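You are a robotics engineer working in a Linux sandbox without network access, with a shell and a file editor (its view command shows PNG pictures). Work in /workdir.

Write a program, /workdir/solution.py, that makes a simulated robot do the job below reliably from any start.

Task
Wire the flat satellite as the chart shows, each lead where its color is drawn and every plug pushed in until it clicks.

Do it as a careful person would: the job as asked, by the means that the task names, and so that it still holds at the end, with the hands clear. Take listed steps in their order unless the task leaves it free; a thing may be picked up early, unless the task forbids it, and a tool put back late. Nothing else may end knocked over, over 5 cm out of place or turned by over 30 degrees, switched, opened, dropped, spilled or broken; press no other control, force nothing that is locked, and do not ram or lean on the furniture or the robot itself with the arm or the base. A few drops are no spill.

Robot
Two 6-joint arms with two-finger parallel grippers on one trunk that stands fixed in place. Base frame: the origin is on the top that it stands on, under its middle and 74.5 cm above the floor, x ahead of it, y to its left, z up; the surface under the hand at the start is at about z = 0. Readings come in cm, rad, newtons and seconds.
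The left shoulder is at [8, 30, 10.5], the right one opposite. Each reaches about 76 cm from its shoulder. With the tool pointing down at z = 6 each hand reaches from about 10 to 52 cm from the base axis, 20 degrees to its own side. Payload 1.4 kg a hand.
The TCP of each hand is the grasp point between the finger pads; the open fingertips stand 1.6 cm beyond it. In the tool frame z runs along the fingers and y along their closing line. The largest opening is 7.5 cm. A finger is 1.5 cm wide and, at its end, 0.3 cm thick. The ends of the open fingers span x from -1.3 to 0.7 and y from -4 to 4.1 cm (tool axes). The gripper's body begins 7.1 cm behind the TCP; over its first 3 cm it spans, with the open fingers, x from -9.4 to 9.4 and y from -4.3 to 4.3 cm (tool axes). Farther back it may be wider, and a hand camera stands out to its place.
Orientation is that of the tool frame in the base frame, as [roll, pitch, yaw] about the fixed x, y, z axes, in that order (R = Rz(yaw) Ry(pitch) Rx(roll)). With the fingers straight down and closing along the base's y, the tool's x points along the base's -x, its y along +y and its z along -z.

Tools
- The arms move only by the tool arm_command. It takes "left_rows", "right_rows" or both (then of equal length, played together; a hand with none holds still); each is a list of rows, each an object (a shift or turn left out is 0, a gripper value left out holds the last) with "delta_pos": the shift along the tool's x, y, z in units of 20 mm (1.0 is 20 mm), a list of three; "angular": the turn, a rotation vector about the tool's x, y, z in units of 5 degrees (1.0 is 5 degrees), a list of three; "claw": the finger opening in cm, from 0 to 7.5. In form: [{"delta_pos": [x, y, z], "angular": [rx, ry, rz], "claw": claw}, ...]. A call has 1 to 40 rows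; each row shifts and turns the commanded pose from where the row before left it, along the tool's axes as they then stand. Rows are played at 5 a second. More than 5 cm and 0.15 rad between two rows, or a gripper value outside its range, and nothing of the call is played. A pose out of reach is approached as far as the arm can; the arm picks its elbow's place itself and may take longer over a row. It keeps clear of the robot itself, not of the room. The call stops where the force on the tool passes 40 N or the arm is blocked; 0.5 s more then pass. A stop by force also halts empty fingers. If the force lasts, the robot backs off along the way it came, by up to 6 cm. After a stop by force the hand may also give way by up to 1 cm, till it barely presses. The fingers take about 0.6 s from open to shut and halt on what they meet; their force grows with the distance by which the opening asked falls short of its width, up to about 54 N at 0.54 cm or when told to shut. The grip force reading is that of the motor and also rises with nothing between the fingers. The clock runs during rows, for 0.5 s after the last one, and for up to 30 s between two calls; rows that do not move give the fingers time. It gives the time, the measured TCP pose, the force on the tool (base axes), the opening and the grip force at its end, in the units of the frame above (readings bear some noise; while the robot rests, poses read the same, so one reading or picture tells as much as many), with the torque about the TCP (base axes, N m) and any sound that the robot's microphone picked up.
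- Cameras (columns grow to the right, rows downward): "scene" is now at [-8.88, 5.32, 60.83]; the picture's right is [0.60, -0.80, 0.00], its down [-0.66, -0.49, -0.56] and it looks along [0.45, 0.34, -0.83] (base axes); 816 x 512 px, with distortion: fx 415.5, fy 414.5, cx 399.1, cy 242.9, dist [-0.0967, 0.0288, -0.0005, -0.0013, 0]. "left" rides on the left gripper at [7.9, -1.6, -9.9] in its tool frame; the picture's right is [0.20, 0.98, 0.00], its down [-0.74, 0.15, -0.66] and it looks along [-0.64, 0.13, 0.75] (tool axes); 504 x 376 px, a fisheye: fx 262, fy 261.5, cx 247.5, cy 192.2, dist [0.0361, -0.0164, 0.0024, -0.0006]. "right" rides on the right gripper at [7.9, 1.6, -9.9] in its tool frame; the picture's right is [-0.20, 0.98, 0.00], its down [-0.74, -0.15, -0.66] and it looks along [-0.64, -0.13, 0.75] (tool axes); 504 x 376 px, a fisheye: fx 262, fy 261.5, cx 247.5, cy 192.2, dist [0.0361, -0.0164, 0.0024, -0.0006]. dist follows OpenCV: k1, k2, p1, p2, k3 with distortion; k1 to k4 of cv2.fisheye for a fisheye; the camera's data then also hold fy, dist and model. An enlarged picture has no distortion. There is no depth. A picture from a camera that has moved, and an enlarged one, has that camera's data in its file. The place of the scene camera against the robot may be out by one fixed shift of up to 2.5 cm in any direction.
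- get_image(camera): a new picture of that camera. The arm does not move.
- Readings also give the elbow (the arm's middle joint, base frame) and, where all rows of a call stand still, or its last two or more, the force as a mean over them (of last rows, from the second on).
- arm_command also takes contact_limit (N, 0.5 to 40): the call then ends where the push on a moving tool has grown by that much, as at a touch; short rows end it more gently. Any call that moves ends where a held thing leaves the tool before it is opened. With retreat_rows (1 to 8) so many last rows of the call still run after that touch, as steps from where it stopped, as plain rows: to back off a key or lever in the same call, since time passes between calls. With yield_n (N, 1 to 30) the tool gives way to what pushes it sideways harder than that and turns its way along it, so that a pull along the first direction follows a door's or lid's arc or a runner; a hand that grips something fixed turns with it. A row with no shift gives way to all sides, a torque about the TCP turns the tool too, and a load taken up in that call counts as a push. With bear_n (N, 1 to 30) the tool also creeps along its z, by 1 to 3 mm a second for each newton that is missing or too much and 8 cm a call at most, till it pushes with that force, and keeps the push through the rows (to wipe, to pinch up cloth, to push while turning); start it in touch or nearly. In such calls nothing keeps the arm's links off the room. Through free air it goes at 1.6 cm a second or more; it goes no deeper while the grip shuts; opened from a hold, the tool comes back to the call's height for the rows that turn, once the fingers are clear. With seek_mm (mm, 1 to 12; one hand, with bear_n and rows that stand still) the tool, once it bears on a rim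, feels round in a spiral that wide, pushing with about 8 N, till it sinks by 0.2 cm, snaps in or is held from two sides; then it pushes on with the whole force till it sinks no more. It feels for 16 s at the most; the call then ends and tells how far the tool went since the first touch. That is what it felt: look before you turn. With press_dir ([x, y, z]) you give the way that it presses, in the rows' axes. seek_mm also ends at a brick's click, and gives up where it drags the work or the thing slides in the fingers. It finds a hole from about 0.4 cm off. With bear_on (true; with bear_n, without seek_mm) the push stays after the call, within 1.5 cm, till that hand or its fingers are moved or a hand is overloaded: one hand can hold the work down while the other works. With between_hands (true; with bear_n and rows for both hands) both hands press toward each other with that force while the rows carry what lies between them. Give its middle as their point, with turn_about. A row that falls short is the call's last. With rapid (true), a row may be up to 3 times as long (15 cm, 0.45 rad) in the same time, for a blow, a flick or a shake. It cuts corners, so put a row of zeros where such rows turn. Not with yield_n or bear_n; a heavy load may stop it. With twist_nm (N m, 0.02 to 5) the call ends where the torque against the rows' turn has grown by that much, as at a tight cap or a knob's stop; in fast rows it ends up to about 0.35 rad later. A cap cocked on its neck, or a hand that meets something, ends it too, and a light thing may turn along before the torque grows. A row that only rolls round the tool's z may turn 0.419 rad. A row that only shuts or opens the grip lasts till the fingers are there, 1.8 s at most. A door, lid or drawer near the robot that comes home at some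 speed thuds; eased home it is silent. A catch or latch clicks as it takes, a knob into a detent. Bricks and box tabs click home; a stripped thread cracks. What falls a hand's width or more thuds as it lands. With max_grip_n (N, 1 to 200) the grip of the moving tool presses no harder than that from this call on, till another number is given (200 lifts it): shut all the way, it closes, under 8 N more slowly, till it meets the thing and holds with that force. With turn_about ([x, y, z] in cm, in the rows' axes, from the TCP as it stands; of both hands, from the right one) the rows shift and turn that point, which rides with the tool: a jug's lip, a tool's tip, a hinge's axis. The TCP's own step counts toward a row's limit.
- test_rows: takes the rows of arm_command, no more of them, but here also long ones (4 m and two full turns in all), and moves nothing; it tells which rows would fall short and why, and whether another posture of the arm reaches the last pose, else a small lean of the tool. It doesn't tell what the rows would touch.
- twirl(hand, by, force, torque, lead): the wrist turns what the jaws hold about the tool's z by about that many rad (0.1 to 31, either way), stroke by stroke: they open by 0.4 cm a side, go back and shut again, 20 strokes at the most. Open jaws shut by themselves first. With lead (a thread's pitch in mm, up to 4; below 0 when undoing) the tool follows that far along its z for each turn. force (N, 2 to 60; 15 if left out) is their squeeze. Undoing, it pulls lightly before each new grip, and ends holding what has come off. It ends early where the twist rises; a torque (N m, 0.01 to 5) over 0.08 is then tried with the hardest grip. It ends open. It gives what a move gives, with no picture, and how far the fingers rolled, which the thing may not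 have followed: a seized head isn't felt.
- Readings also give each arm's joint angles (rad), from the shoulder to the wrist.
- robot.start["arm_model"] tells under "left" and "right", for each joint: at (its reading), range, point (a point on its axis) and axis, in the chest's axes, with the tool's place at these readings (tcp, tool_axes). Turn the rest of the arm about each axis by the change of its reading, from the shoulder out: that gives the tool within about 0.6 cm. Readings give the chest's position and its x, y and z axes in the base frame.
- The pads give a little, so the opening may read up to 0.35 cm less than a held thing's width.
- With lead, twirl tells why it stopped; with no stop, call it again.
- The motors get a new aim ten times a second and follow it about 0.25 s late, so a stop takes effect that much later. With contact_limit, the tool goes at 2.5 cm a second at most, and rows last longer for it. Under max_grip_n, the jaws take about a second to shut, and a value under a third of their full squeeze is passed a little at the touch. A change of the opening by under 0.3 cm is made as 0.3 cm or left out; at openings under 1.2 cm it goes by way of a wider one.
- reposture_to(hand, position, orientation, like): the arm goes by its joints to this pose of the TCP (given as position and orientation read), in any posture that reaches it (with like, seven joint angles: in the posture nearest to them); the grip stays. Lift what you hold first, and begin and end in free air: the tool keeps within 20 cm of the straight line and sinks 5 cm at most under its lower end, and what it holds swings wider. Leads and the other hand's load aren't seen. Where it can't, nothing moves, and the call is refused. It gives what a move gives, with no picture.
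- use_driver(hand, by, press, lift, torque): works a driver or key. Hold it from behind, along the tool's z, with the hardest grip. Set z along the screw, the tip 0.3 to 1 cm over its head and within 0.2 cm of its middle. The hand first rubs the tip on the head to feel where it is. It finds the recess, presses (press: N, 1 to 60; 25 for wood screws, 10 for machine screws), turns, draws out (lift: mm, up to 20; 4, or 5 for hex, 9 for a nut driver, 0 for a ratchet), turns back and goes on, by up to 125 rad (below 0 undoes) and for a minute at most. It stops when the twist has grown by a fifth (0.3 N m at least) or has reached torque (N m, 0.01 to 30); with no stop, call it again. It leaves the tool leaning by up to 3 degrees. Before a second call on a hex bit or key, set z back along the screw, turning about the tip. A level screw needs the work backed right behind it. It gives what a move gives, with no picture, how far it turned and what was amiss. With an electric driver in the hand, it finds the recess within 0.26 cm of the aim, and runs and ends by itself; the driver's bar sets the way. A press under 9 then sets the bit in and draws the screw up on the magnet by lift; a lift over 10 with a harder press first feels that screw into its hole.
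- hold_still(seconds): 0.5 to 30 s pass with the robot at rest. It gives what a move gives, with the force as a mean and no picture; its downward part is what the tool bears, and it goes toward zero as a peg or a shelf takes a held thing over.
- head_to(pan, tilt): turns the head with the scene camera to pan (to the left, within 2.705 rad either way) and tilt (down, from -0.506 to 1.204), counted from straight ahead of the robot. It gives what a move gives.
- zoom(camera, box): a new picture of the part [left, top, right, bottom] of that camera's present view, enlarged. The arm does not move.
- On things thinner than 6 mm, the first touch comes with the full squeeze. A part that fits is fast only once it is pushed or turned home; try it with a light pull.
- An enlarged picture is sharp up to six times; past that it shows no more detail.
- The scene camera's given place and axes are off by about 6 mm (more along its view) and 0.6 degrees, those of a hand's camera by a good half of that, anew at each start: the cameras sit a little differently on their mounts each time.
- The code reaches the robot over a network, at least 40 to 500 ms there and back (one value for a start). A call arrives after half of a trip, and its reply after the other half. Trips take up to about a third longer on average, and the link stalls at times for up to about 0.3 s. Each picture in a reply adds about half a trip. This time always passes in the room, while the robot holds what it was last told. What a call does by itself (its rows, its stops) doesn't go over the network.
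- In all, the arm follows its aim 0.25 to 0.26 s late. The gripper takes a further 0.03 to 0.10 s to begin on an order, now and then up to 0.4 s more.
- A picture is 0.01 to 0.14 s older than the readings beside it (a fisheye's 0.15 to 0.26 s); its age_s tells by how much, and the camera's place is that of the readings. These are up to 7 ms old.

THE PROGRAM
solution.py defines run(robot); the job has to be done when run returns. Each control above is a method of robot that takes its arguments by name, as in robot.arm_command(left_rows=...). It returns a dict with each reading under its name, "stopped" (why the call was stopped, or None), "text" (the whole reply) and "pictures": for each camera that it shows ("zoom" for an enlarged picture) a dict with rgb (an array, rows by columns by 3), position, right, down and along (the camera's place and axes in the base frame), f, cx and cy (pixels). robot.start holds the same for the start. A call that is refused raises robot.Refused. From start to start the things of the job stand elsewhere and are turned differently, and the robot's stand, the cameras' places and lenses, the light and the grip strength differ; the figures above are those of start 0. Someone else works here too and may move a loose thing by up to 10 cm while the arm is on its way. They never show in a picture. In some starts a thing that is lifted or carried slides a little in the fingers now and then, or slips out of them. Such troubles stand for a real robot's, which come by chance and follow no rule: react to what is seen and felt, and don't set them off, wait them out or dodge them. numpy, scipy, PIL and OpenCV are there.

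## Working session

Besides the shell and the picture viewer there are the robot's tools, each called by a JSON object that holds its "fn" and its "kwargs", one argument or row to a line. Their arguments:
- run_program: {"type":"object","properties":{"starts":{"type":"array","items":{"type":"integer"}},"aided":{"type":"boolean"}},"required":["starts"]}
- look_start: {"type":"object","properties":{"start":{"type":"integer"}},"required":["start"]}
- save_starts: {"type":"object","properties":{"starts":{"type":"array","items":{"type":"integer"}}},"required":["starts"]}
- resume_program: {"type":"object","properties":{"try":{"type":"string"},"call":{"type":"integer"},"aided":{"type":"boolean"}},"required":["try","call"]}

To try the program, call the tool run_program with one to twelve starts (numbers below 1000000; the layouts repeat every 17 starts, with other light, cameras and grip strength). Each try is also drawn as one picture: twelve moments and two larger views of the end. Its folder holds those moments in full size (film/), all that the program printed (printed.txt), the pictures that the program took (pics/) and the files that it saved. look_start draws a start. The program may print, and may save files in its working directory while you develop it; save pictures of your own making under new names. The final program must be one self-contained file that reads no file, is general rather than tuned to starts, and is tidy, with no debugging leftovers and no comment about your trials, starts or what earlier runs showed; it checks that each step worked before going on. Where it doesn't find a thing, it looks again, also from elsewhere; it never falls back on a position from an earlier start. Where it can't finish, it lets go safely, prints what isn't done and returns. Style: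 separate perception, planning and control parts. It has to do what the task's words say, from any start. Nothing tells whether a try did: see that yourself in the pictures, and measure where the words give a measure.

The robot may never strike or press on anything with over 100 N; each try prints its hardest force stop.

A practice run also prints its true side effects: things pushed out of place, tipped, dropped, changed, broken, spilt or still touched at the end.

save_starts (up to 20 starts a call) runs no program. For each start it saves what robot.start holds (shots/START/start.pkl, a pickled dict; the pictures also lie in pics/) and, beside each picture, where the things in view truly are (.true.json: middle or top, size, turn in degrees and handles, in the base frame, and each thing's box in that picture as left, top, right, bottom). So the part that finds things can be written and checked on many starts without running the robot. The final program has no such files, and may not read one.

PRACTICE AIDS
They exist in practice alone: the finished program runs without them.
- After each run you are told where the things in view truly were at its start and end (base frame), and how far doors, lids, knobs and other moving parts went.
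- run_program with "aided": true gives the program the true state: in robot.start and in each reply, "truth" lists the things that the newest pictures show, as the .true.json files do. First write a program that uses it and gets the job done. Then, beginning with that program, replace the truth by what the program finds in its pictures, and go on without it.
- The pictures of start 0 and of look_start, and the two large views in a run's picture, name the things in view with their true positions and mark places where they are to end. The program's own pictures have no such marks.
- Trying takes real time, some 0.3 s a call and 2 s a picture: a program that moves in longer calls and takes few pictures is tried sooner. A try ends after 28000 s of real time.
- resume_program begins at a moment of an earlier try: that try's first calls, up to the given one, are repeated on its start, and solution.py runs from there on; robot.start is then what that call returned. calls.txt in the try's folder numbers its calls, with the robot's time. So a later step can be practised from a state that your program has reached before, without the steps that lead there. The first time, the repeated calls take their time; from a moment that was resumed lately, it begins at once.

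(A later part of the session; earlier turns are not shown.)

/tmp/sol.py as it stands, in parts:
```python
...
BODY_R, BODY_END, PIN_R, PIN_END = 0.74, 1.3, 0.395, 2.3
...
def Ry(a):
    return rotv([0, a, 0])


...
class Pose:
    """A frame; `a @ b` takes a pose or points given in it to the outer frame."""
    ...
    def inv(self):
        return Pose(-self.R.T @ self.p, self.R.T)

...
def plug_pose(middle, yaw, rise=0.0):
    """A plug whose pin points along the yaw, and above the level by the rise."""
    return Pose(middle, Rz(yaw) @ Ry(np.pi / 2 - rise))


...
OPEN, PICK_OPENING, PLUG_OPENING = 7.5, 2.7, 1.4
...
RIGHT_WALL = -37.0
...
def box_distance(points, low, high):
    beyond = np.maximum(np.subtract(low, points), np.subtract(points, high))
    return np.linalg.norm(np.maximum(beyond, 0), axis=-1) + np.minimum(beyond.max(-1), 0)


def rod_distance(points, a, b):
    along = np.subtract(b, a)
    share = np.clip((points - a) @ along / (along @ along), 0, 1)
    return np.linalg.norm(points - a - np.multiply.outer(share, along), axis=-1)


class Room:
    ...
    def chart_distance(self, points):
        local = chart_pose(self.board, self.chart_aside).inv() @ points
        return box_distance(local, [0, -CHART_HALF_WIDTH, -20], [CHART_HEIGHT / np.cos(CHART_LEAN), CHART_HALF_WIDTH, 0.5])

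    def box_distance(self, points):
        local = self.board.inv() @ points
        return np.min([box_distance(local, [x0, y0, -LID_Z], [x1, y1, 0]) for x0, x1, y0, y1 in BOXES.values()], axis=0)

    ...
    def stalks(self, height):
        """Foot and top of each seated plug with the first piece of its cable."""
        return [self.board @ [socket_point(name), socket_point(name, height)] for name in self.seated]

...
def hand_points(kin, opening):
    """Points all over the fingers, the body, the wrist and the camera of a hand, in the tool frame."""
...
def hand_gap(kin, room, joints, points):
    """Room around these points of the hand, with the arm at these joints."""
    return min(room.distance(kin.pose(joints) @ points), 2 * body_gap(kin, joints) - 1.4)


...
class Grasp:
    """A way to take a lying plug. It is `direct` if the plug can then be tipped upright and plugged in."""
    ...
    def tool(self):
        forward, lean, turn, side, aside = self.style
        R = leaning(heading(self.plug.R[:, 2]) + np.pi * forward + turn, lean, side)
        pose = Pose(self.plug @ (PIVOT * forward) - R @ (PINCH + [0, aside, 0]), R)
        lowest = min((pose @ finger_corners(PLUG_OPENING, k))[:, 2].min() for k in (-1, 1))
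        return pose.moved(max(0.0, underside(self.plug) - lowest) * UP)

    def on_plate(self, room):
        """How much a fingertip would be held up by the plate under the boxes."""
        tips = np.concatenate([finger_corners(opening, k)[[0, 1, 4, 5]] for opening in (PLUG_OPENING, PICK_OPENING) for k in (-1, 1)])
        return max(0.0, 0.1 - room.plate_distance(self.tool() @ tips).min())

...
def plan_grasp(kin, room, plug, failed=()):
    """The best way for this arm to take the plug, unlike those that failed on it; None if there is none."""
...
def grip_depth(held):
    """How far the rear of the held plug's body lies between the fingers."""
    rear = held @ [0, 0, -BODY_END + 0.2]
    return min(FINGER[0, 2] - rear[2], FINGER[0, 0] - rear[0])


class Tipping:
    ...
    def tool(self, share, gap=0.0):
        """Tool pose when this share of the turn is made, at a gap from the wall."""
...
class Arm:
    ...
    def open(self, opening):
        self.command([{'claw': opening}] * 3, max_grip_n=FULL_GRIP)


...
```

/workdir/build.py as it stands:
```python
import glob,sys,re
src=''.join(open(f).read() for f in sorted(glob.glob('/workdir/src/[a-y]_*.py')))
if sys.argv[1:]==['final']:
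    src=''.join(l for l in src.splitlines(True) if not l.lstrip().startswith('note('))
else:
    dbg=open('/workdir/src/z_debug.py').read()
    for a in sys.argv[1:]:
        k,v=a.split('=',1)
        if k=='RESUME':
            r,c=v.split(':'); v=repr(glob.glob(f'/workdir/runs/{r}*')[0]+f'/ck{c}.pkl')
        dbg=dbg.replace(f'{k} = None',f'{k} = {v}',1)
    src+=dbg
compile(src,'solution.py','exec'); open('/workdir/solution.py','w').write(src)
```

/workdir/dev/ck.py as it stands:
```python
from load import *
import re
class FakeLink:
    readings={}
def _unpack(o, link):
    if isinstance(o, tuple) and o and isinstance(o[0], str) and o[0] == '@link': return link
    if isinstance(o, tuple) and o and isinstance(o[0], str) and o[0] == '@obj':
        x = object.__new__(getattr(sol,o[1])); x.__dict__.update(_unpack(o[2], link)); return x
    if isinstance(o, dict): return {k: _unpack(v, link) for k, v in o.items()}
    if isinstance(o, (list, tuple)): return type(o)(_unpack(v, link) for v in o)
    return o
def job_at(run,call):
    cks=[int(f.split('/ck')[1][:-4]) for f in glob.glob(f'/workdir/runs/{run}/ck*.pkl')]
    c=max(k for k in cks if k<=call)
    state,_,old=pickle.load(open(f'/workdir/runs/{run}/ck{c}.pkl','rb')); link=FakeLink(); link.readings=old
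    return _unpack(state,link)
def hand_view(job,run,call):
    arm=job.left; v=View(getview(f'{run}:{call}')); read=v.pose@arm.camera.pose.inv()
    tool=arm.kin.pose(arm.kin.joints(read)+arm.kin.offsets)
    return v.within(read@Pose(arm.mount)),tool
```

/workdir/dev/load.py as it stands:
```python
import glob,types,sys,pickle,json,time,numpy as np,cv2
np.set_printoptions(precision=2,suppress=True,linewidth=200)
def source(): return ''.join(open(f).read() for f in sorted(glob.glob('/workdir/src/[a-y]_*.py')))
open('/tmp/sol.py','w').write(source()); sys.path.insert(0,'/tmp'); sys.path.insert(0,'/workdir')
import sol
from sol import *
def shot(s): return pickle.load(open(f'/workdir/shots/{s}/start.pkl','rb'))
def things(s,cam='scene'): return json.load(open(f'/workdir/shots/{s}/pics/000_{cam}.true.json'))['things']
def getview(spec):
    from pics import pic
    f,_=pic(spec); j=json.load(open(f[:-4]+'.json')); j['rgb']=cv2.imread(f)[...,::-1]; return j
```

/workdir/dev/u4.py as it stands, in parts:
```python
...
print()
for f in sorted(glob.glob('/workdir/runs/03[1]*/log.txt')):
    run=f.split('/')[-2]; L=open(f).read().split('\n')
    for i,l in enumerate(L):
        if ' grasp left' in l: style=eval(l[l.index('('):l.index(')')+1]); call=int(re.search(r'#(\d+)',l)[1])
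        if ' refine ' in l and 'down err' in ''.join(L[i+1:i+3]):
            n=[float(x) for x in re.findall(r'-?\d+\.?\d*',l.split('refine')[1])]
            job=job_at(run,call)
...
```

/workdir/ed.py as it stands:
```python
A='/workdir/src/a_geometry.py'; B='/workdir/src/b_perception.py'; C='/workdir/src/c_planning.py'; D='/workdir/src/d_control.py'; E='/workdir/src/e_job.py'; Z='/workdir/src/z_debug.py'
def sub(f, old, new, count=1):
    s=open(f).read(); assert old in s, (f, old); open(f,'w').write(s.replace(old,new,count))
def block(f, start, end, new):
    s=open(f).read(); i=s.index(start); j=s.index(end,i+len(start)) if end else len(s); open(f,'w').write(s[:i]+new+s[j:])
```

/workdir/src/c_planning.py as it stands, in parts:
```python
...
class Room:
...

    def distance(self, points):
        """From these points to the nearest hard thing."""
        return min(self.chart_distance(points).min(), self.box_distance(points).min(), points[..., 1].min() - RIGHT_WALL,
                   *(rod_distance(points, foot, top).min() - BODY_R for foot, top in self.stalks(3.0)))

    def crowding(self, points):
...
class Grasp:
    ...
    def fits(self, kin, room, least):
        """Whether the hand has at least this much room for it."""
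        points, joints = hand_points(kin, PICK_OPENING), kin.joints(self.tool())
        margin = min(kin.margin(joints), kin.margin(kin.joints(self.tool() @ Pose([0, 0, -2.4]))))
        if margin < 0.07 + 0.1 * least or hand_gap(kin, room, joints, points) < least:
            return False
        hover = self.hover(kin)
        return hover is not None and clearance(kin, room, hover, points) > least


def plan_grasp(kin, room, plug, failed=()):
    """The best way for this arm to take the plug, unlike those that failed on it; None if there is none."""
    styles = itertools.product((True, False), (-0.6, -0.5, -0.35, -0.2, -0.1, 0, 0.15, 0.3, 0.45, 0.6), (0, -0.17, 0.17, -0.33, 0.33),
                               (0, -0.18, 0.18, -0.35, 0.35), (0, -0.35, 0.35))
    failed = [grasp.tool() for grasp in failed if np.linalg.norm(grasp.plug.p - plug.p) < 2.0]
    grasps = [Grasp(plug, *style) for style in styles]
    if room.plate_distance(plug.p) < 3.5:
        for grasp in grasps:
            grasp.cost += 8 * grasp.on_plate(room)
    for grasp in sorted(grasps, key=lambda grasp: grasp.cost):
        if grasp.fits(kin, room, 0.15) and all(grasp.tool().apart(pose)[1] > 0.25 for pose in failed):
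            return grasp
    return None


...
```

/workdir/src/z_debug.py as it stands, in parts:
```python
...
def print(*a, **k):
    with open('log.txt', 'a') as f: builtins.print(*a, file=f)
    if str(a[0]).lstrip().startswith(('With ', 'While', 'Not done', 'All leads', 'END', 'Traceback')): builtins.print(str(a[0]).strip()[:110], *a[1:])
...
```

```bash
cd /workdir && cat > /tmp/p.py <<'E'
from ed import *
sub(C, '''    def distance(self, points):
        """From these points to the nearest hard thing."""
        return min(self.chart_distance(points).min(), self.box_distance(points).min(), points[..., 1].min() - RIGHT_WALL,
                   *(rod_distance(points, foot, top).min() - BODY_R for foot, top in self.stalks(3.0)))
''', '''    def plug_distance(self, points):
        """From these points to the nearest seated plug."""
        return min((rod_distance(points, foot, top).min() - BODY_R for foot, top in self.stalks(3.0)), default=np.inf)

    def distance(self, points):
        """From these points to the nearest hard thing."""
        return min(self.chart_distance(points).min(), self.box_distance(points).min(), points[..., 1].min() - RIGHT_WALL, self.plug_distance(points))
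''')
sub(C, '''        if margin < 0.07 + 0.1 * least or hand_gap(kin, room, joints, points) < least:
            return False
''', '''        if margin < 0.07 + 0.1 * least or hand_gap(kin, room, joints, points) < least or room.plug_distance(self.tool() @ points) < 0.4 + least:
            return False
''')
sub(C, '''            grasp.cost += 8 * grasp.on_plate(room)
''', '''            grasp.cost += 8 * grasp.on_plate(room)
    if room.plug_distance(plug.p) < 16:
        points = hand_points(kin, PICK_OPENING)
        for grasp in grasps:
            grasp.cost += 7 * max(0.0, 1.3 - room.plug_distance(grasp.tool() @ points))
''')
E
PYTHONPATH=. python3 /tmp/p.py && python3 build.py && cat > dev/u5.py <<'E'
from ck import *
import re,time
for f in sorted(glob.glob('/workdir/runs/03[1]*/log.txt')+glob.glob('/workdir/runs/026*/log.txt')):
    run=f.split('/')[-2]; L=open(f).read().split('\n')
    for i,l in enumerate(L):
        if ' grasp left' in l: style=eval(l[l.index('('):l.index(')')+1]); call=int(re.search(r'#(\d+)',l)[1])
        if ' refine ' in l and 'down err' in ''.join(L[i+1:i+3]):
            n=[float(x) for x in re.findall(r'-?\d+\.?\d*',l.split('refine')[1])]
            job=job_at(run,call); kin=job.left.kin; pts=hand_points(kin,PICK_OPENING)
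            plug=plug_pose(n[:3],np.radians(n[6]),np.radians(n[7]))
            d=job.room.plug_distance(Grasp(plug,*style).tool()@pts)
            if d<1.0:
                t=time.time(); g=plan_grasp(kin,job.room,plug)
                print(run[:3],run[-3:],call,(job.room.board.inv()@plug.p)[:2].round(1),style,'%.2f ->'%d,g and (g.style,round(job.room.plug_distance(g.tool()@pts),2),round(g.cost,1)),'%.1fs'%(time.time()-t))
E
cd dev && python3 u5.py | sed 's/np.float64//g'
```

```text
026 104 375 [ -9.  -17.6] (True, 0.15, 0, 0, 0) 0.91 -> ((True, 0.15, 0, 0.18, 0), (1.61), 1.6) 0.6s
026 105 145 [  5.2 -19.8] (True, -0.1, 0.17, 0, 0.35) 0.08 -> ((True, 0.15, 0, 0, 0), (2.12), (3.9)) 0.4s
026 107 199 [  5.6 -20.7] (True, -0.1, 0, 0, 0) 0.25 -> ((True, 0.15, -0.17, 0, 0), (2.67), 1.3) 0.4s
026 107 294 [13.3 20.2] (True, -0.2, 0, 0.18, 0) 0.36 -> ((False, -0.5, -0.17, 0, 0), (7.93), 12.2) 0.8s
026 107 496 [ 5.6 21.3] (True, 0.15, 0, 0, 0) 0.47 -> ((True, 0, -0.33, 0.35, 0.35), (1.31), 4.2) 0.7s
026 107 516 [ 2.1 23.1] (True, -0.1, 0, 0, 0) 0.80 -> ((True, 0, 0, 0, 0), (1.36), 0.2) 0.6s
026 109 334 [-10.7 -17.5] (True, 0, -0.17, 0, 0) 0.21 -> ((True, 0.15, 0.17, 0, 0), (2.0), 1.3) 0.5s
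026 111 642 [11.5 21. ] (True, -0.5, -0.33, 0.18, 0) 0.55 -> ((True, 0.15, 0, -0.35, 0), (3.33), 2.4) 0.8s
026 113 429 [ -2.7 -20.6] (True, 0, 0, 0, 0.35) 0.75 -> ((True, 0.15, 0, 0.18, 0), (1.66), 1.6) 0.6s
026 113 515 [ 9.1 20.7] (True, 0.15, 0, 0, -0.35) -0.18 -> ((True, 0.15, 0, -0.35, -0.35), (1.51), 3.3) 0.7s
026 117 394 [ -8.7 -17.5] (True, 0.15, 0, 0, 0) 0.91 -> ((True, 0.15, 0, 0.18, 0), (1.26), (1.9)) 0.6s
031 213 256 [ -5.8 -22.1] (True, -0.1, 0, 0, 0) 0.95 -> ((True, 0.15, 0, 0, 0), (1.88), 0.7) 0.4s
031 214 264 [ -8.7 -16.9] (True, 0.15, 0.17, 0, 0) 0.74 -> ((True, 0.15, 0, 0.18, 0), (1.8), 1.6) 0.5s
031 214 484 [ 8.4 20.5] (True, 0.15, 0, -0.35, -0.35) 0.96 -> ((True, 0.15, 0.33, -0.35, -0.35), (2.25), (6.3)) 0.7s
031 214 504 [ 4.4 22.6] (True, -0.1, 0, 0, 0) 0.52 -> ((True, 0.15, 0, 0, 0), (1.4), 0.7) 0.7s
031 214 517 [ 3.5 22.7] (True, 0.15, 0, 0, 0) 0.94 -> ((True, 0.15, -0.17, 0, 0), (1.31), 1.3) 0.8s
031 215 423 [ 8.1 21. ] (True, 0.15, 0.17, 0, -0.35) 0.49 -> ((True, 0.15, 0, -0.35, -0.35), (1.42), (4.0)) 0.7s
031 219 521 [13.8 22.8] (True, 0.15, -0.33, 0.18, 0) -0.55 -> ((True, 0.15, 0.17, 0, 0), (1.36), 1.3) 0.7s
031 219 537 [14.1 23.6] (True, 0.15, 0, 0, 0) 0.08 -> ((True, 0.15, 0, 0.35, 0), (0.73), (6.4)) 0.6s
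031 221 263 [ -2.2 -21.3] (True, 0, 0, 0, 0) 0.35 -> ((True, 0, -0.17, 0, 0), (1.31), 0.9) 0.5s
031 221 479 [ 7.4 25. ] (True, -0.1, 0, 0, 0) 0.96 -> ((True, 0.15, 0, 0, 0), (1.78), 0.7) 0.6s
031 222 186 [  3.8 -20. ] (True, -0.2, 0, -0.18, 0.35) 0.51 -> ((True, 0, 0, 0, 0.35), (2.65), (2.6)) 0.4s
031 222 195 [  4.1 -19.9] (True, 0, 0, -0.35, 0.35) 0.03 -> ((True, 0, 0, 0, 0.35), (2.27), (3.1)) 0.4s
031 222 610 [ 7.7 20.7] (True, -0.2, -0.17, 0.35, 0) -0.32 -> ((True, 0.15, 0, -0.35, 0), (1.61), (3.9)) 0.7s
```

```bash
cd /workdir && cat > dev/u6.py <<'E'
from ck import *
import re
rows=[]
for f in sorted(glob.glob('/workdir/runs/03[12]*/log.txt')+glob.glob('/workdir/runs/026*/log.txt')):
    run=f.split('/')[-2]; L=[l for l in open(f).read().split('\n') if not re.search(' sight | offsets |tip err|RAISED',l)]
    for i,l in enumerate(L):
        if ' grasp left' in l: style=eval(l[l.index('('):l.index(')')+1])
        if 'down err' in l: down=[float(x) for x in re.findall(r'-?\d+\.?\d*',l.split('down err')[1])]; fresh=True
        if ' wall ' in l and fresh:
            fresh=False; wall=[float(x) for x in re.findall(r'-?\d+\.?\d*',l.split('wall')[1])]; hs=[]; j=i+1
            while ' held [' in L[j]:
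                n=[float(x) for x in re.findall(r'-?\d+\.?\d*',L[j].split(' held ')[1])]; hs.append((n[3],grip_depth(Pose(n[:3],Ry(np.radians(n[3])))))); j+=1
            if hs: rows.append((' yaw ' in L[j],style,down[2],wall,hs,run[:3]+run[-3:],L[j][:60]))
for lean in sorted({r[1][1] for r in rows}):
    s=[r for r in rows if r[1][1]==lean]; print(lean,len(s),'fail',sum(not r[0] for r in s),'depth %.2f'%np.mean([r[4][0][1] for r in s]))
for r in rows:
    if not r[0]: print(r[5],r[1],r[2],np.round(r[3],1).tolist(),' '.join('%.0f/%.2f'%h for h in r[4]),r[6][-22:])
d=np.array([(r[4][0][1],r[0],len(r[4])) for r in rows])
for a,b in ((-2,0),(0,.17),(.17,.3),(.3,.45),(.45,.6),(.6,3)):
    s=d[(d[:,0]>=a)&(d[:,0]<b)]; print(a,b,len(s),'fail',int((1-s[:,1]).sum()),'tried&failed',int(((1-s[:,1])*(s[:,2]>1)).sum()))
E
cd dev && python3 u6.py
```

```text
-0.6 2 fail 1 depth 0.34
-0.5 2 fail 1 depth 0.17
-0.35 2 fail 1 depth 0.09
-0.2 5 fail 1 depth 0.26
-0.1 225 fail 16 depth 0.42
0 31 fail 7 depth 0.44
0.15 39 fail 10 depth 0.28
026102 (True, -0.1, 0, 0, 0.35) 0.6 [0.5, -17.0, -1.6, 0.6] 92/0.10 turn upright in this g
026103 (True, -0.1, 0, -0.35, 0) 0.26 [0.5, -17.0, -1.6, 0.6] 88/0.01 turn upright in this g
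026103 (True, 0.15, 0, -0.35, 0) 0.21 [0.5, 18.2, 1.6, 0.6] 101/0.05 t turn upright in this
026103 (True, -0.1, 0, 0, 0) 0.48 [0.5, 18.2, 1.8, 0.6] 87/-0.04 urn upright in this gr
026105 (True, -0.1, 0.17, 0, 0.35) 0.58 [0.5, -17.0, -1.6, 0.6] 82/0.08 turn upright in this g
026106 (True, -0.1, 0, 0, 0) 0.12 [0.5, -17.0, -1.6, 0.6] 87/0.08 turn upright in this g
026106 (True, -0.1, 0, 0, 0) 0.3 [0.5, 18.2, 1.6, 0.6] 88/0.00 t turn upright in this
026107 (True, 0.15, 0, -0.35, 0) 0.27 [0.5, 18.2, 1.6, 0.6] 102/-0.20 t turn upright in this
026107 (True, 0.15, 0, -0.35, 0) 0.44 [0.5, -17.0, -1.6, 0.6] 101/-0.31 turn upright in this g
026107 (True, 0.15, 0, 0, 0) 0.59 [0.5, 18.2, 1.8, 0.6] 100/-0.02 urn upright in this gr
026111 (True, -0.5, -0.33, 0.18, 0) 0.43 [-3.5, 18.2, 1.3, 0.6] 102/-0.05 urn upright in this gr
026112 (True, -0.1, 0, -0.35, 0) 0.29 [0.5, 18.2, 1.6, 0.6] 89/0.06 t turn upright in this
026112 (True, -0.1, -0.17, 0, 0) 0.31 [-3.5, 18.2, 1.3, 0.6] 90/0.08 urn upright in this gr
026116 (True, -0.35, 0.33, -0.18, 0) 0.33 [0.5, 18.2, 1.6, 0.6] 73/0.03 t turn upright in this
026117 (True, 0, 0, 0, 0) 0.39 [0.5, 18.2, 1.6, 0.6] 77/0.02 t turn upright in this
026117 (True, 0.15, -0.17, 0.35, 0) -0.07 [-3.5, -17.0, -1.6, 0.6] 96/0.08 turn upright in this g
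026117 (True, 0, 0, 0, 0) 0.66 [-3.5, 18.2, 1.6, 0.6] 98/0.04 t turn upright in this
031212 (True, 0, 0, -0.35, 0) 0.36 [0.5, -17.0, -1.6, 0.6] 93/-0.02 turn upright in this g
031212 (False, -0.1, 0.17, 0, 0) 0.25 [-3.5, -17.0, -1.6, 0.6] 96/-0.10 turn upright in this g
031214 (True, 0.15, 0, -0.35, -0.35) 0.49 [-3.5, 18.2, 1.3, 0.6] 100/-0.52 urn upright in this gr
031215 (True, 0.15, 0.17, 0, -0.35) 0.64 [-3.5, 18.2, 1.3, 0.6] 103/0.03 urn upright in this gr
031218 (True, 0.15, 0, -0.18, 0) 0.33 [0.5, -17.0, -1.6, 0.6] 99/0.30 100/0.23 turn upright in this g
031218 (True, 0.15, 0, 0, 0) 0.3 [-3.5, -17.0, -1.6, 0.6] 101/0.26 102/0.27 turn upright in this g
031218 (True, -0.6, -0.33, 0.18, 0) 0.27 [0.5, 18.2, 1.8, 0.6] 75/-0.16 t turn upright in this
031219 (True, -0.1, 0, -0.35, 0.35) 0.49 [0.5, -17.0, -1.6, 0.6] 85/0.03 turn upright in this g
031219 (True, -0.1, 0, -0.35, 0) 0.38 [0.5, 18.2, 1.8, 0.6] 88/-0.01 t turn upright in this
031219 (True, -0.1, 0, 0, 0) 0.33 [-3.5, 18.2, 1.3, 0.6] 93/0.22 : the held thing left 
031220 (True, 0.15, -0.33, 0, 0) 0.66 [0.5, -17.0, -1.6, 0.6] 101/-0.09 turn upright in this g
031222 (True, -0.1, 0, 0, 0) 0.65 [0.5, 18.2, 1.6, 0.6] 72/0.09 t turn upright in this
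031222 (True, -0.1, 0, -0.35, 0) 0.33 [0.5, -17.0, -1.6, 0.6] 86/-0.08 turn upright in this g
031222 (True, 0, 0, -0.35, 0.35) 1.13 [2.4, -15.3, 0.0, 0.6] 93/-0.54 turn upright in this g
031222 (True, 0, 0, 0, 0) 0.38 [0.5, 18.2, 1.8, 0.6] 94/0.45 36/0.53 24/-0.13 plain to see in the fi
031222 (True, -0.2, 0, 0.18, 0) 0.59 [0.5, 18.2, 1.8, 0.6] 77/-0.01 urn upright in this gr
032208 (True, -0.1, 0, -0.35, 0) 0.1 [0.5, 18.2, 1.6, 0.6] 85/0.09 t turn upright in this
032212 (True, 0, 0, 0, -0.35) 0.65 [0.5, 18.2, 1.8, 0.5] 106/-0.05 t turn upright in this
032215 (True, 0, 0, 0, 0) 0.1 [8.4, 18.2, 1.6, 0.6] 80/0.62  the held thing left t
032215 (True, -0.1, 0, 0, 0) -0.27 [8.4, 18.2, 1.6, 0.6] 78/-0.18 t turn upright in this
-2 0 18 fail 16 tried&failed 0
0 0.17 22 fail 16 tried&failed 0
0.17 0.3 37 fail 2 tried&failed 1
0.3 0.45 85 fail 2 tried&failed 2
0.45 0.6 106 fail 0 tried&failed 0
0.6 3 38 fail 1 tried&failed 0
```

```bash
cd /workdir && python3 build.py final && python3 dev/unused.py; wc -l solution.py src/*.py; cp solution.py final_033.py; rm -rf src_033; cp -r src src_033; grep -n "note(" solution.py | head; ls runs | tail -20
```

```text
unused def run
longest line 158 False False
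  1840 solution.py
   174 src/a_geometry.py
   523 src/b_perception.py
   386 src/c_planning.py
   183 src/d_control.py
   605 src/e_job.py
   111 src/z_debug.py
  3822 total
029_start208
029_start209
030_start200
030_start204
031_start212
031_start213
031_start214
031_start215
031_start216
031_start217
031_start218
031_start219
031_start220
031_start221
031_start222
031_start223
032_start208
032_start212
032_start213
032_start215
```

```bash
cd /workdir && sed -n 1,420p solution.py
```

```text
"""Wires the flat satellite as its chart shows.

Each plug is picked up lying, tipped upright against the side of a box, steered over its socket by the
hand camera and pushed in until it clicks. Lengths are in cm, angles in rad, forces in N.
"""
import copy
import itertools
import re

import cv2
import numpy as np
from scipy.optimize import least_squares
from scipy.spatial.transform import Rotation

# ======================================================================================================
# The things of the job, and geometry
# ======================================================================================================

# Board frame: origin in the COMPUTER LINK socket on the lids, x to the back, y to the left.
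# The sockets are listed as the chart draws them: back row, then front row, each from left to right.
SOCKETS = {
    'POWER BAT': (11.6, 15.5), 'POWER A': (11.6, 10.5), 'POWER B': (11.6, 5.5),
    'RADIO POWER': (11.6, -4.2), 'RADIO LINK': (11.6, -9.8), 'BATTERY OUT': (0, 14),
    'COMPUTER POWER': (0, 5), 'COMPUTER LINK': (0, 0), 'COMPUTER SUN': (0, -5), 'SENSOR OUT': (0, -13.5)}
BOXES = {
    'POWER': (6.6, 14.0, 2.8, 18.2), 'RADIO': (6.6, 14.0, -13.0, -1.0), 'BATTERY': (-5.0, 2.4, 9.8, 18.2),
    'COMPUTER': (-5.0, 2.4, -7.7, 7.7), 'SENSOR': (-5.0, 2.4, -17.0, -10.0)}
LID_COLORS = {'POWER': (190, 125, 35), 'RADIO': (200, 200, 205), 'BATTERY': (40, 130, 135),
              'COMPUTER': (45, 45, 48), 'SENSOR': (110, 112, 120)}
LID_Z, RING_RADIUS = 3.6, 1.05
PLATE, PLATE_Z = (-6.4, 15.5, -18.4, 19.4), 0.6
BOARD_AREA = (-7.0, 16.0, -19.0, 20.0)
CHART_FOOT, CHART_LEAN, CHART_HEIGHT, CHART_HALF_WIDTH = 16.0, 0.6, 27.0, 22.0

# Plug frame: origin in the middle of the colored body, z toward the pin.
BODY_R, BODY_END, PIN_R, PIN_END = 0.74, 1.3, 0.395, 2.3
RELIEF_R, RELIEF_END = (0.43, 0.29), -2.3
# Hue range in degrees and least saturation of each lead color.
HUES = {'red': (-14, 9.5, 0.43), 'orange': (10, 26, 0.43), 'yellow': (39.5, 60, 0.43),
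        'green': (115, 160, 0.31), 'blue': (203, 235, 0.42)}

# One finger near its end, in the tool frame; y counts outward from its pad.
FINGER = np.array([[0.6, 0, 1.6], [-0.5, 0, 1.6], [-2.7, 0, -1], [0.6, 0, -1],
                   [0.6, 0.24, 1.6], [-0.5, 0.24, 1.6], [-2.7, 0.8, -1], [0.6, 0.75, -1]])
UP = np.array([0.0, 0.0, 1.0])
DOWN = np.diag([-1.0, 1.0, -1.0])


def unit(v):
    return np.asarray(v, float) / np.linalg.norm(v)


def rotv(v):
    return cv2.Rodrigues(np.asarray(v, float))[0]


def rvec(R):
    return Rotation.from_matrix(R).as_rotvec()


def Rx(a):
    return rotv([a, 0, 0])


def Ry(a):
    return rotv([0, a, 0])


def Rz(a):
    return rotv([0, 0, a])


def heading(v):
    return np.arctan2(v[1], v[0])


def wrap(angle):
    return (angle + np.pi) % (2 * np.pi) - np.pi


class Pose:
    """A frame; `a @ b` takes a pose or points given in it to the outer frame."""

    def __init__(self, p, R=np.eye(3)):
        self.p, self.R = np.array(p, float), np.array(R, float)

    def __matmul__(self, other):
        if isinstance(other, Pose):
            return Pose(self.p + self.R @ other.p, self.R @ other.R)
        return np.asarray(other, float) @ self.R.T + self.p

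    def inv(self):
        return Pose(-self.R.T @ self.p, self.R.T)

    def moved(self, shift):
        return Pose(self.p + shift, self.R)

    def apart(self, other):
        """Distance and angle to another pose."""
        return np.linalg.norm(self.p - other.p), np.linalg.norm(rvec(self.R.T @ other.R))


def plug_pose(middle, yaw, rise=0.0):
    """A plug whose pin points along the yaw, and above the level by the rise."""
    return Pose(middle, Rz(yaw) @ Ry(np.pi / 2 - rise))


def underside(plug):
    """Height of a plug's lowest point."""
    rise = plug.R[2, 2]
    rims = ((PIN_END, PIN_R), (BODY_END, BODY_R), (-BODY_END, BODY_R))
    return plug.p[2] + min(z * rise - radius * np.sqrt(1 - rise ** 2) for z, radius in rims)


def socket_point(name, height=0.0):
    return np.array([*SOCKETS[name], height])


class Kinematics:
    """One arm, from the robot's own model of it. A joint truly stands at its reading plus its offset."""
    JOINTS = [0, 1, 3, 4, 5, 6]
    STIFFNESS = np.array([8000, 8000, 8000, 1000, 1000, 1000])  # N cm per rad

    def __init__(self, model, chest):
        self.at, self.range, axes, points = (np.array(model[key])[self.JOINTS] for key in ('at', 'range', 'axis', 'point'))
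        self.axes, self.points = axes / np.linalg.norm(axes, axis=1, keepdims=True), points + chest
        self.tool = Pose(np.add(model['tcp'], chest), Rotation.from_matrix(np.transpose(model['tool_axes'])).as_matrix())
        base, shoulder, elbow, bend, side, roll = self.points
        wrist = side + self.axes[4] * ((roll - side) @ self.axes[4])
        self.sign, self.base = np.sign(self.axes[0, 2]), base[:2]
        self.shoulder = np.array([np.linalg.norm((shoulder - base)[:2]), shoulder[2]])
        self.lengths = np.linalg.norm([elbow - shoulder, bend - elbow, wrist - bend], axis=1)
        forearm = (bend - elbow) @ Rz(self.sign * self.at[0])
        self.crook = self.at[1] + self.at[2] - np.arctan2(forearm[0], forearm[2])
        self.wrist = self.tool.inv() @ wrist
        self.offsets = np.zeros(6)

    def pose(self, joints):
        pose = self.tool
        for point, axis, angle in zip(self.points[::-1], self.axes[::-1], (joints - self.at)[::-1]):
            turn = rotv(axis * angle)
            pose = Pose(point - turn @ point, turn) @ pose
        return pose

    def joints(self, pose):
        """Joint angles for a tool pose, limits aside; NaN where it is too far."""
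        wrist = pose @ self.wrist
        azimuth = heading(wrist[:2] - self.base)
        R = Rz(-azimuth) @ pose.R
        pitch, side = np.arctan2(R[0, 2], R[2, 2]) % (2 * np.pi), np.arcsin(np.clip(R[1, 2], -1, 1))
        roll = heading((Ry(pitch - np.pi) @ Rx(side) @ DOWN).T @ R[:, 0])
        upper, fore, link = self.lengths
        out, up = [np.linalg.norm(wrist[:2] - self.base), wrist[2]] - self.shoulder - link * np.array([np.sin(pitch), np.cos(pitch)])
        cosine = (out ** 2 + up ** 2 - upper ** 2 - fore ** 2) / (2 * upper * fore)
        bend = np.arccos(cosine) if abs(cosine) < 0.98 else np.nan
        shoulder = np.arctan2(out, up) - np.arctan2(fore * np.sin(bend), upper + fore * np.cos(bend))
        elbow = bend + self.crook
        return np.array([self.sign * azimuth, shoulder, elbow, pitch - shoulder - elbow, np.pi / 2 - self.sign * side, self.sign * roll])

    def lead_for(self, joints, point, force):
        """How far the command must lead the joints for this point of the tool to press with that force."""
        here = self.pose(joints) @ point
        return np.array([(self.pose(joints + step) @ point - here) @ force for step in 1e-4 * np.eye(6)]) / 1e-4 / self.STIFFNESS

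    def margin(self, joints):
        """How far the true joints are from their nearest limit."""
        low, high = self.range.T + self.offsets
        return np.nan_to_num(np.min([joints - low, high - joints]), nan=-1.0)

    def upper_arm(self, joints):
        """Shoulder and elbow."""
        out, up = self.shoulder[:, None] + np.outer([np.sin(joints[1]), np.cos(joints[1])], [0, self.lengths[0]])
        azimuth = self.sign * joints[0]
        return np.c_[self.base + np.outer(out, [np.cos(azimuth), np.sin(azimuth)]), up]


# ======================================================================================================
# Perception
# ======================================================================================================

class View:
    """A picture with its camera."""

    def __init__(self, picture, gains=1.0):
        self.rgb = np.ascontiguousarray(np.minimum(picture['rgb'] * gains + 0.5, 255), np.uint8)
        axes = np.array([picture[key] for key in ('right', 'down', 'along')], float).T
        self.pose = Pose(picture['position'], Rotation.from_matrix(axes).as_matrix())
        self.f = np.array([picture['f'], picture.get('fy', picture['f'])], float)
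        self.c = np.array([picture['cx'], picture['cy']], float)
        self.model, self.dist = picture.get('model'), np.array(picture.get('dist', []), float)
        self.size = np.array(self.rgb.shape[1::-1])

    def at(self, pose):
        other = copy.copy(self)
        other.pose = pose
        return other

    def within(self, frame):
        """The same view, with its camera given in that frame."""
        return self.at(frame.inv() @ self.pose)

    def project(self, points):
        local = (np.asarray(points, float) - self.pose.p) @ self.pose.R
        xy, z = local[..., :2], local[..., 2:]
        if self.model == 'fisheye':
            r = np.linalg.norm(xy, axis=-1, keepdims=True) + 1e-9
            angle = np.minimum(np.arctan2(r, z), 1.6)
            return self.c + self.f * xy / r * angle * np.polyval(np.r_[self.dist[::-1], 1], angle ** 2)
        xy = np.clip(xy / np.maximum(z, 1e-3), -2, 2)
        if self.model:
            k1, k2, p1, p2, k3 = self.dist
            x, y = xy[..., 0], xy[..., 1]
            r2 = x * x + y * y
            gain = 1 + r2 * (k1 + r2 * (k2 + r2 * k3))
            xy = np.stack([x * gain + 2 * p1 * x * y + p2 * (r2 + 2 * x * x), y * gain + p1 * (r2 + 2 * y * y) + 2 * p2 * x * y], -1)
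        return self.c + self.f * xy

    def rays(self, pixels):
        pixels = np.asarray(pixels, float)
        flat = ((pixels - self.c) / self.f).reshape(-1, 1, 2)
        if self.model == 'fisheye':
            flat = cv2.fisheye.undistortPoints(flat, np.eye(3), self.dist)
        elif self.model:
            flat = cv2.undistortPoints(flat, np.eye(3), self.dist)
        rays = np.concatenate([flat.reshape(pixels.shape), np.ones(pixels.shape[:-1] + (1,))], -1) @ self.pose.R.T
        return rays / np.linalg.norm(rays, axis=-1, keepdims=True)

    def on_plane(self, pixels, z):
        rays = self.rays(pixels)
        return self.pose.p + rays * (z - self.pose.p[2]) / np.minimum(rays[..., 2:], -1e-3)

    def shows(self, pixels, margin=0):
        return np.all((pixels >= margin) & (pixels <= self.size - 1 - margin), axis=-1)

    def top_view(self, area, scale, z=0.0):
        """The plane at height z, x along the rows and y along the columns; also where it is in the picture."""
        x, y = np.meshgrid(np.arange(area[0], area[1], 1 / scale), np.arange(area[2], area[3], 1 / scale), indexing='ij')
        pixels = self.project(np.stack([x, y, np.full_like(x, z)], -1))
        return sample(self.rgb, pixels), self.shows(pixels)


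def sample(image, pixels):
    flat = np.asarray(pixels, np.float32).reshape(-1, pixels.shape[-2], 2)
    values = cv2.remap(image, flat, None, cv2.INTER_LINEAR, borderMode=cv2.BORDER_REPLICATE)
    return values.reshape(pixels.shape[:-1] + image.shape[2:])


def blur(image, sigma):
    return cv2.GaussianBlur(image, (0, 0), sigma)


def ramp(value, low, high):
    return np.clip((value - low) / (high - low), 0, 1)


def tones(rgb):
    """Brightness and two color differences, on a compressed scale."""
    v = np.log(rgb.astype(np.float32) + 25)
    return np.stack([v.mean(-1), v[..., 0] - v[..., 2], v[..., 1] - (v[..., 0] + v[..., 2]) / 2], -1)


def color_match(rgb, color):
    hue, saturation, value = np.moveaxis(cv2.cvtColor(rgb.astype(np.float32) / 255, cv2.COLOR_RGB2HSV), -1, 0)
    low, high, least = HUES[color]
    off = np.abs((hue - (low + high) / 2 + 180) % 360 - 180) - (high - low) / 2
    return (ramp(-off, -2, 2) * ramp(saturation, least - 0.1, least + 0.05) * ramp(value, 0.03, 0.07)).astype(np.float32)


def darkness(rgb):
    value = rgb.max(-1).astype(np.float32)
    return ramp(value / np.percentile(value, 80), 0.65, 0.35)


def subpixel_peak(score):
    """Row and column of the highest score, and that score; 0 where it lies on the rim."""
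    _, peak, _, (col, row) = cv2.minMaxLoc(score)
    at = np.array([row, col], float)
    if not (0 < row < score.shape[0] - 1 and 0 < col < score.shape[1] - 1):
        return at, 0.0
    for k, (a, b, c) in enumerate((score[row - 1:row + 2, col], score[row, col - 1:col + 2])):
        at[k] += 0.5 * (a - c) / min(a - 2 * b + c, -1e-9)
    return at, peak


def thick_spots(match):
    """Pixels in the middle of the patches of a color and the patches' half widths there, thickest first."""
    mask = cv2.morphologyEx((match > 0.5).astype(np.uint8), cv2.MORPH_CLOSE, np.ones((3, 3), np.uint8))
    half = blur(cv2.distanceTransform(mask, cv2.DIST_L2, 5), 1.0)
    rows, cols = np.nonzero((half >= cv2.dilate(half, np.ones((5, 5), np.uint8))) & (half > 1.5))
    order = np.argsort(-half[rows, cols])
    return np.c_[cols, rows][order].astype(float), half[rows, cols][order] + 0.3


# ------------------------------------------------------------------------------------------ the board

def find_board(view):
    """Rough pose of the board in a wide picture, and how well it matches."""
    scale, area = 3, (0, 80, -45, 65)
    top = tones(blur(view.top_view(area, scale, LID_Z)[0], 0.6))
    x, y = np.meshgrid(np.arange(-10, 19, 1 / scale), np.arange(-22, 23, 1 / scale), indexing='ij')
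    sight = view.pose.p - view.on_plane(view.c, LID_Z)
    best = (None, 0.0)
    for yaw in np.radians(np.arange(-30, 31, 2)):
        u, v, _ = np.moveaxis(np.stack([x, y, 0 * x], -1) @ Rz(yaw), -1, 0)
        drawn = np.full(x.shape + (3,), 135, np.uint8)
        for depth, shade in ((3.0, 0.7), (1.5, 0.7), (0.0, 1.0)):
            du, dv, _ = depth * sight / sight[2] @ Rz(yaw)
            for name, (x0, x1, y0, y1) in BOXES.items():
                drawn[(u - du > x0) & (u - du < x1) & (v - dv > y0) & (v - dv < y1)] = shade * np.array(LID_COLORS[name])
        mask = ((u > -8) & (u < 15) & (v > -18) & (v < 19)).astype(np.float32)
        score = np.nan_to_num(cv2.matchTemplate(top, tones(drawn), cv2.TM_CCOEFF_NORMED, mask=mask), posinf=0)
        _, peak, _, (col, row) = cv2.minMaxLoc(score)
        if peak > best[1]:
            best = (Pose([area[0] + row / scale + 10, area[2] + col / scale + 22, LID_Z], Rz(yaw)), peak)
    return best


def find_ring(view, xy, reach):
    """Middle of the socket's ring near xy and how clear it is, for a view in the board frame."""
    scale, half = 20, 1.5
    top, seen = view.top_view(np.repeat(xy, 2) + np.array([-1, 1, -1, 1]) * (half + reach), scale)
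    if seen.mean() < 0.9:
        return None, 0.0
    gx, gy = np.gradient(blur(tones(top), 1.0), axis=(0, 1))
    xx, cross, yy = (gx * gx).sum(-1), (gx * gy).sum(-1), (gy * gy).sum(-1)
    edges = (np.stack([xx - yy, 2 * cross], -1) / (xx + yy + 1e-4)[..., None]).astype(np.float32)
    u, v = np.meshgrid(*[np.arange(-half, half + 1e-6, 1 / scale)] * 2, indexing='ij')
    r, angle = np.hypot(u, v), np.arctan2(v, u)
    weight = np.exp(-((r - RING_RADIUS) / 0.06) ** 2) + np.exp(-((r - 0.48) / 0.08) ** 2)
    ring = (np.stack([np.cos(2 * angle), np.sin(2 * angle)], -1) * (weight / weight.sum())[..., None]).astype(np.float32)
    at, peak = subpixel_peak(cv2.matchTemplate(edges, ring, cv2.TM_CCORR))
    return np.array(xy) - reach + at / scale, peak


def resect(view, points, pixels, prior, turn_sd):
    """The view moved so that the points fall on the pixels, held lightly to the prior pose; also the misses in cm."""
    points, pixels = np.array(points), np.array(pixels)
    cm = np.linalg.norm(points - view.pose.p, axis=1)[:, None] / view.f

    def placed(x):
        return view.at(Pose(prior.p + x[:3], rotv(x[3:]) @ prior.R))

    def misses(x):
        return (placed(x).project(points) - pixels) * cm

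    x = np.r_[view.pose.p - prior.p, rvec(view.pose.R @ prior.R.T)]
    spread = np.repeat([3.0, turn_sd], 3)
    for soft in (0.2, 0.03):
        x = least_squares(lambda x: np.r_[misses(x).ravel(), 0.02 * x / spread], x, loss='cauchy', f_scale=soft, x_scale=spread).x
    return placed(x), np.linalg.norm(misses(x), axis=1)


def fit_rings(view, board):
    """Exact pose of the bare board in an enlarged scene picture, and the number of rings that agree."""
    seen = view.within(board)
    prior = seen.pose
    for reach in (1.6, 0.3, 0.2):
        rings = [(xy, *find_ring(seen, xy, reach)) for xy in SOCKETS.values()]
        pairs = [(np.r_[xy, 0], seen.project(np.r_[at, 0])) for xy, at, score in rings if score > 0.35]
        if len(pairs) < 6:
            return None, 0
        seen, miss = resect(seen, *zip(*pairs), prior, turn_sd=0.015)
    return view.pose @ seen.pose.inv(), int((miss < 0.06).sum())


def white_gains(views):
    """Gains for red, green and blue that take the color cast off the gray lids, for views in the board frame."""
    tops = [view.top_view(BOXES[name], 3) for view in views for name in ('RADIO', 'SENSOR')]
    gray = np.concatenate([top[seen] for top, seen in tops]) + 1.0
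    return np.median(gray.mean(1, keepdims=True) / gray, axis=0) if len(gray) > 100 else 1.0


class BoardMap:
    """Top view of the lids, by whose lettering any later picture is placed against the board."""

    def __init__(self, view, board):
        self.maps = {scale: self.flatten(view.within(board), 0, scale)[0] for scale in (6, 16)}
        spots = [(x, y) for x0, x1, y0, y1 in BOXES.values() for x in np.linspace(x0 + 1.0, x1 - 1.0, 7)
                 for y in np.linspace(y0 + 1.0, y1 - 1.0, int((y1 - y0) / 0.9))]
        self.spots = [spot for spot in spots if np.ptp(self.maps[16][self.window(spot, 16, 8)]) > 0.3]

    @staticmethod
    def flatten(view, pad, scale):
        top, seen = view.top_view(np.array(BOARD_AREA) + np.array([-1, 1, -1, 1]) * pad / scale, 2 * scale)
        return blur(tones(top)[..., 0], 1.6)[::2, ::2].copy(), seen[::2, ::2]

    @staticmethod
    def window(spot, scale, half, pad=0):
        i, j = np.round((np.array(spot) - BOARD_AREA[::2]) * scale).astype(int)
        return np.s_[i - half:i + half + 2 * pad + 1, j - half:j + half + 2 * pad + 1]

    def matches(self, view, scale, half, reach):
        """For each spot in view: its place, and how well it matches at each shift."""
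        pad, half = round(reach * scale), round(half * scale)
        top, seen = self.flatten(view, pad, scale)
        for spot in self.spots:
            window = self.window(spot, scale, half, pad)
            valid = cv2.erode(seen[window].astype(np.uint8), np.ones((2 * half + 1,) * 2, np.uint8))[half:-half, half:-half]
            if valid.any():
                patch = self.maps[scale][self.window(spot, scale, half)]
                yield np.r_[np.round(np.array(spot) * scale) / scale, 0], cv2.matchTemplate(top[window], patch, cv2.TM_CCOEFF_NORMED) * valid

    def locate(self, view, guess, reach):
        """Pose of the board in the frame that the view is given in, and the number of spots that agree."""
        seen = view.within(guess)
        prior = seen.pose
        votes = [blur(cv2.dilate(np.maximum(score - 0.5, 0) ** 2, np.ones((3, 3))), 1.5) for _, score in self.matches(seen, 6, 1.6, reach)]
        if len(votes) < 6:
            return None, 0
        seen = seen.at(prior.moved(np.r_[round(reach * 6) - subpixel_peak(sum(votes))[0], 0] / 6))
        for scale, half, near in ((6, 1.3, 1.0), (6, 1.0, 0.7), (16, 0.8, 0.3), (16, 0.8, 0.2)):
            peaks = [(point, *subpixel_peak(score)) for point, score in self.matches(seen, scale, half, near)]
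            pairs = [(point, seen.project(point + np.r_[at - round(near * scale), 0] / scale)) for point, at, peak in peaks if peak > 0.7]
            if len(pairs) < 6:
                return None, 0
            seen, miss = resect(seen, *zip(*pairs), prior, turn_sd=0.06)
        return view.pose @ seen.pose.inv(), int((miss < 0.04).sum())


# ------------------------------------------------------------------------------------------ the chart
```

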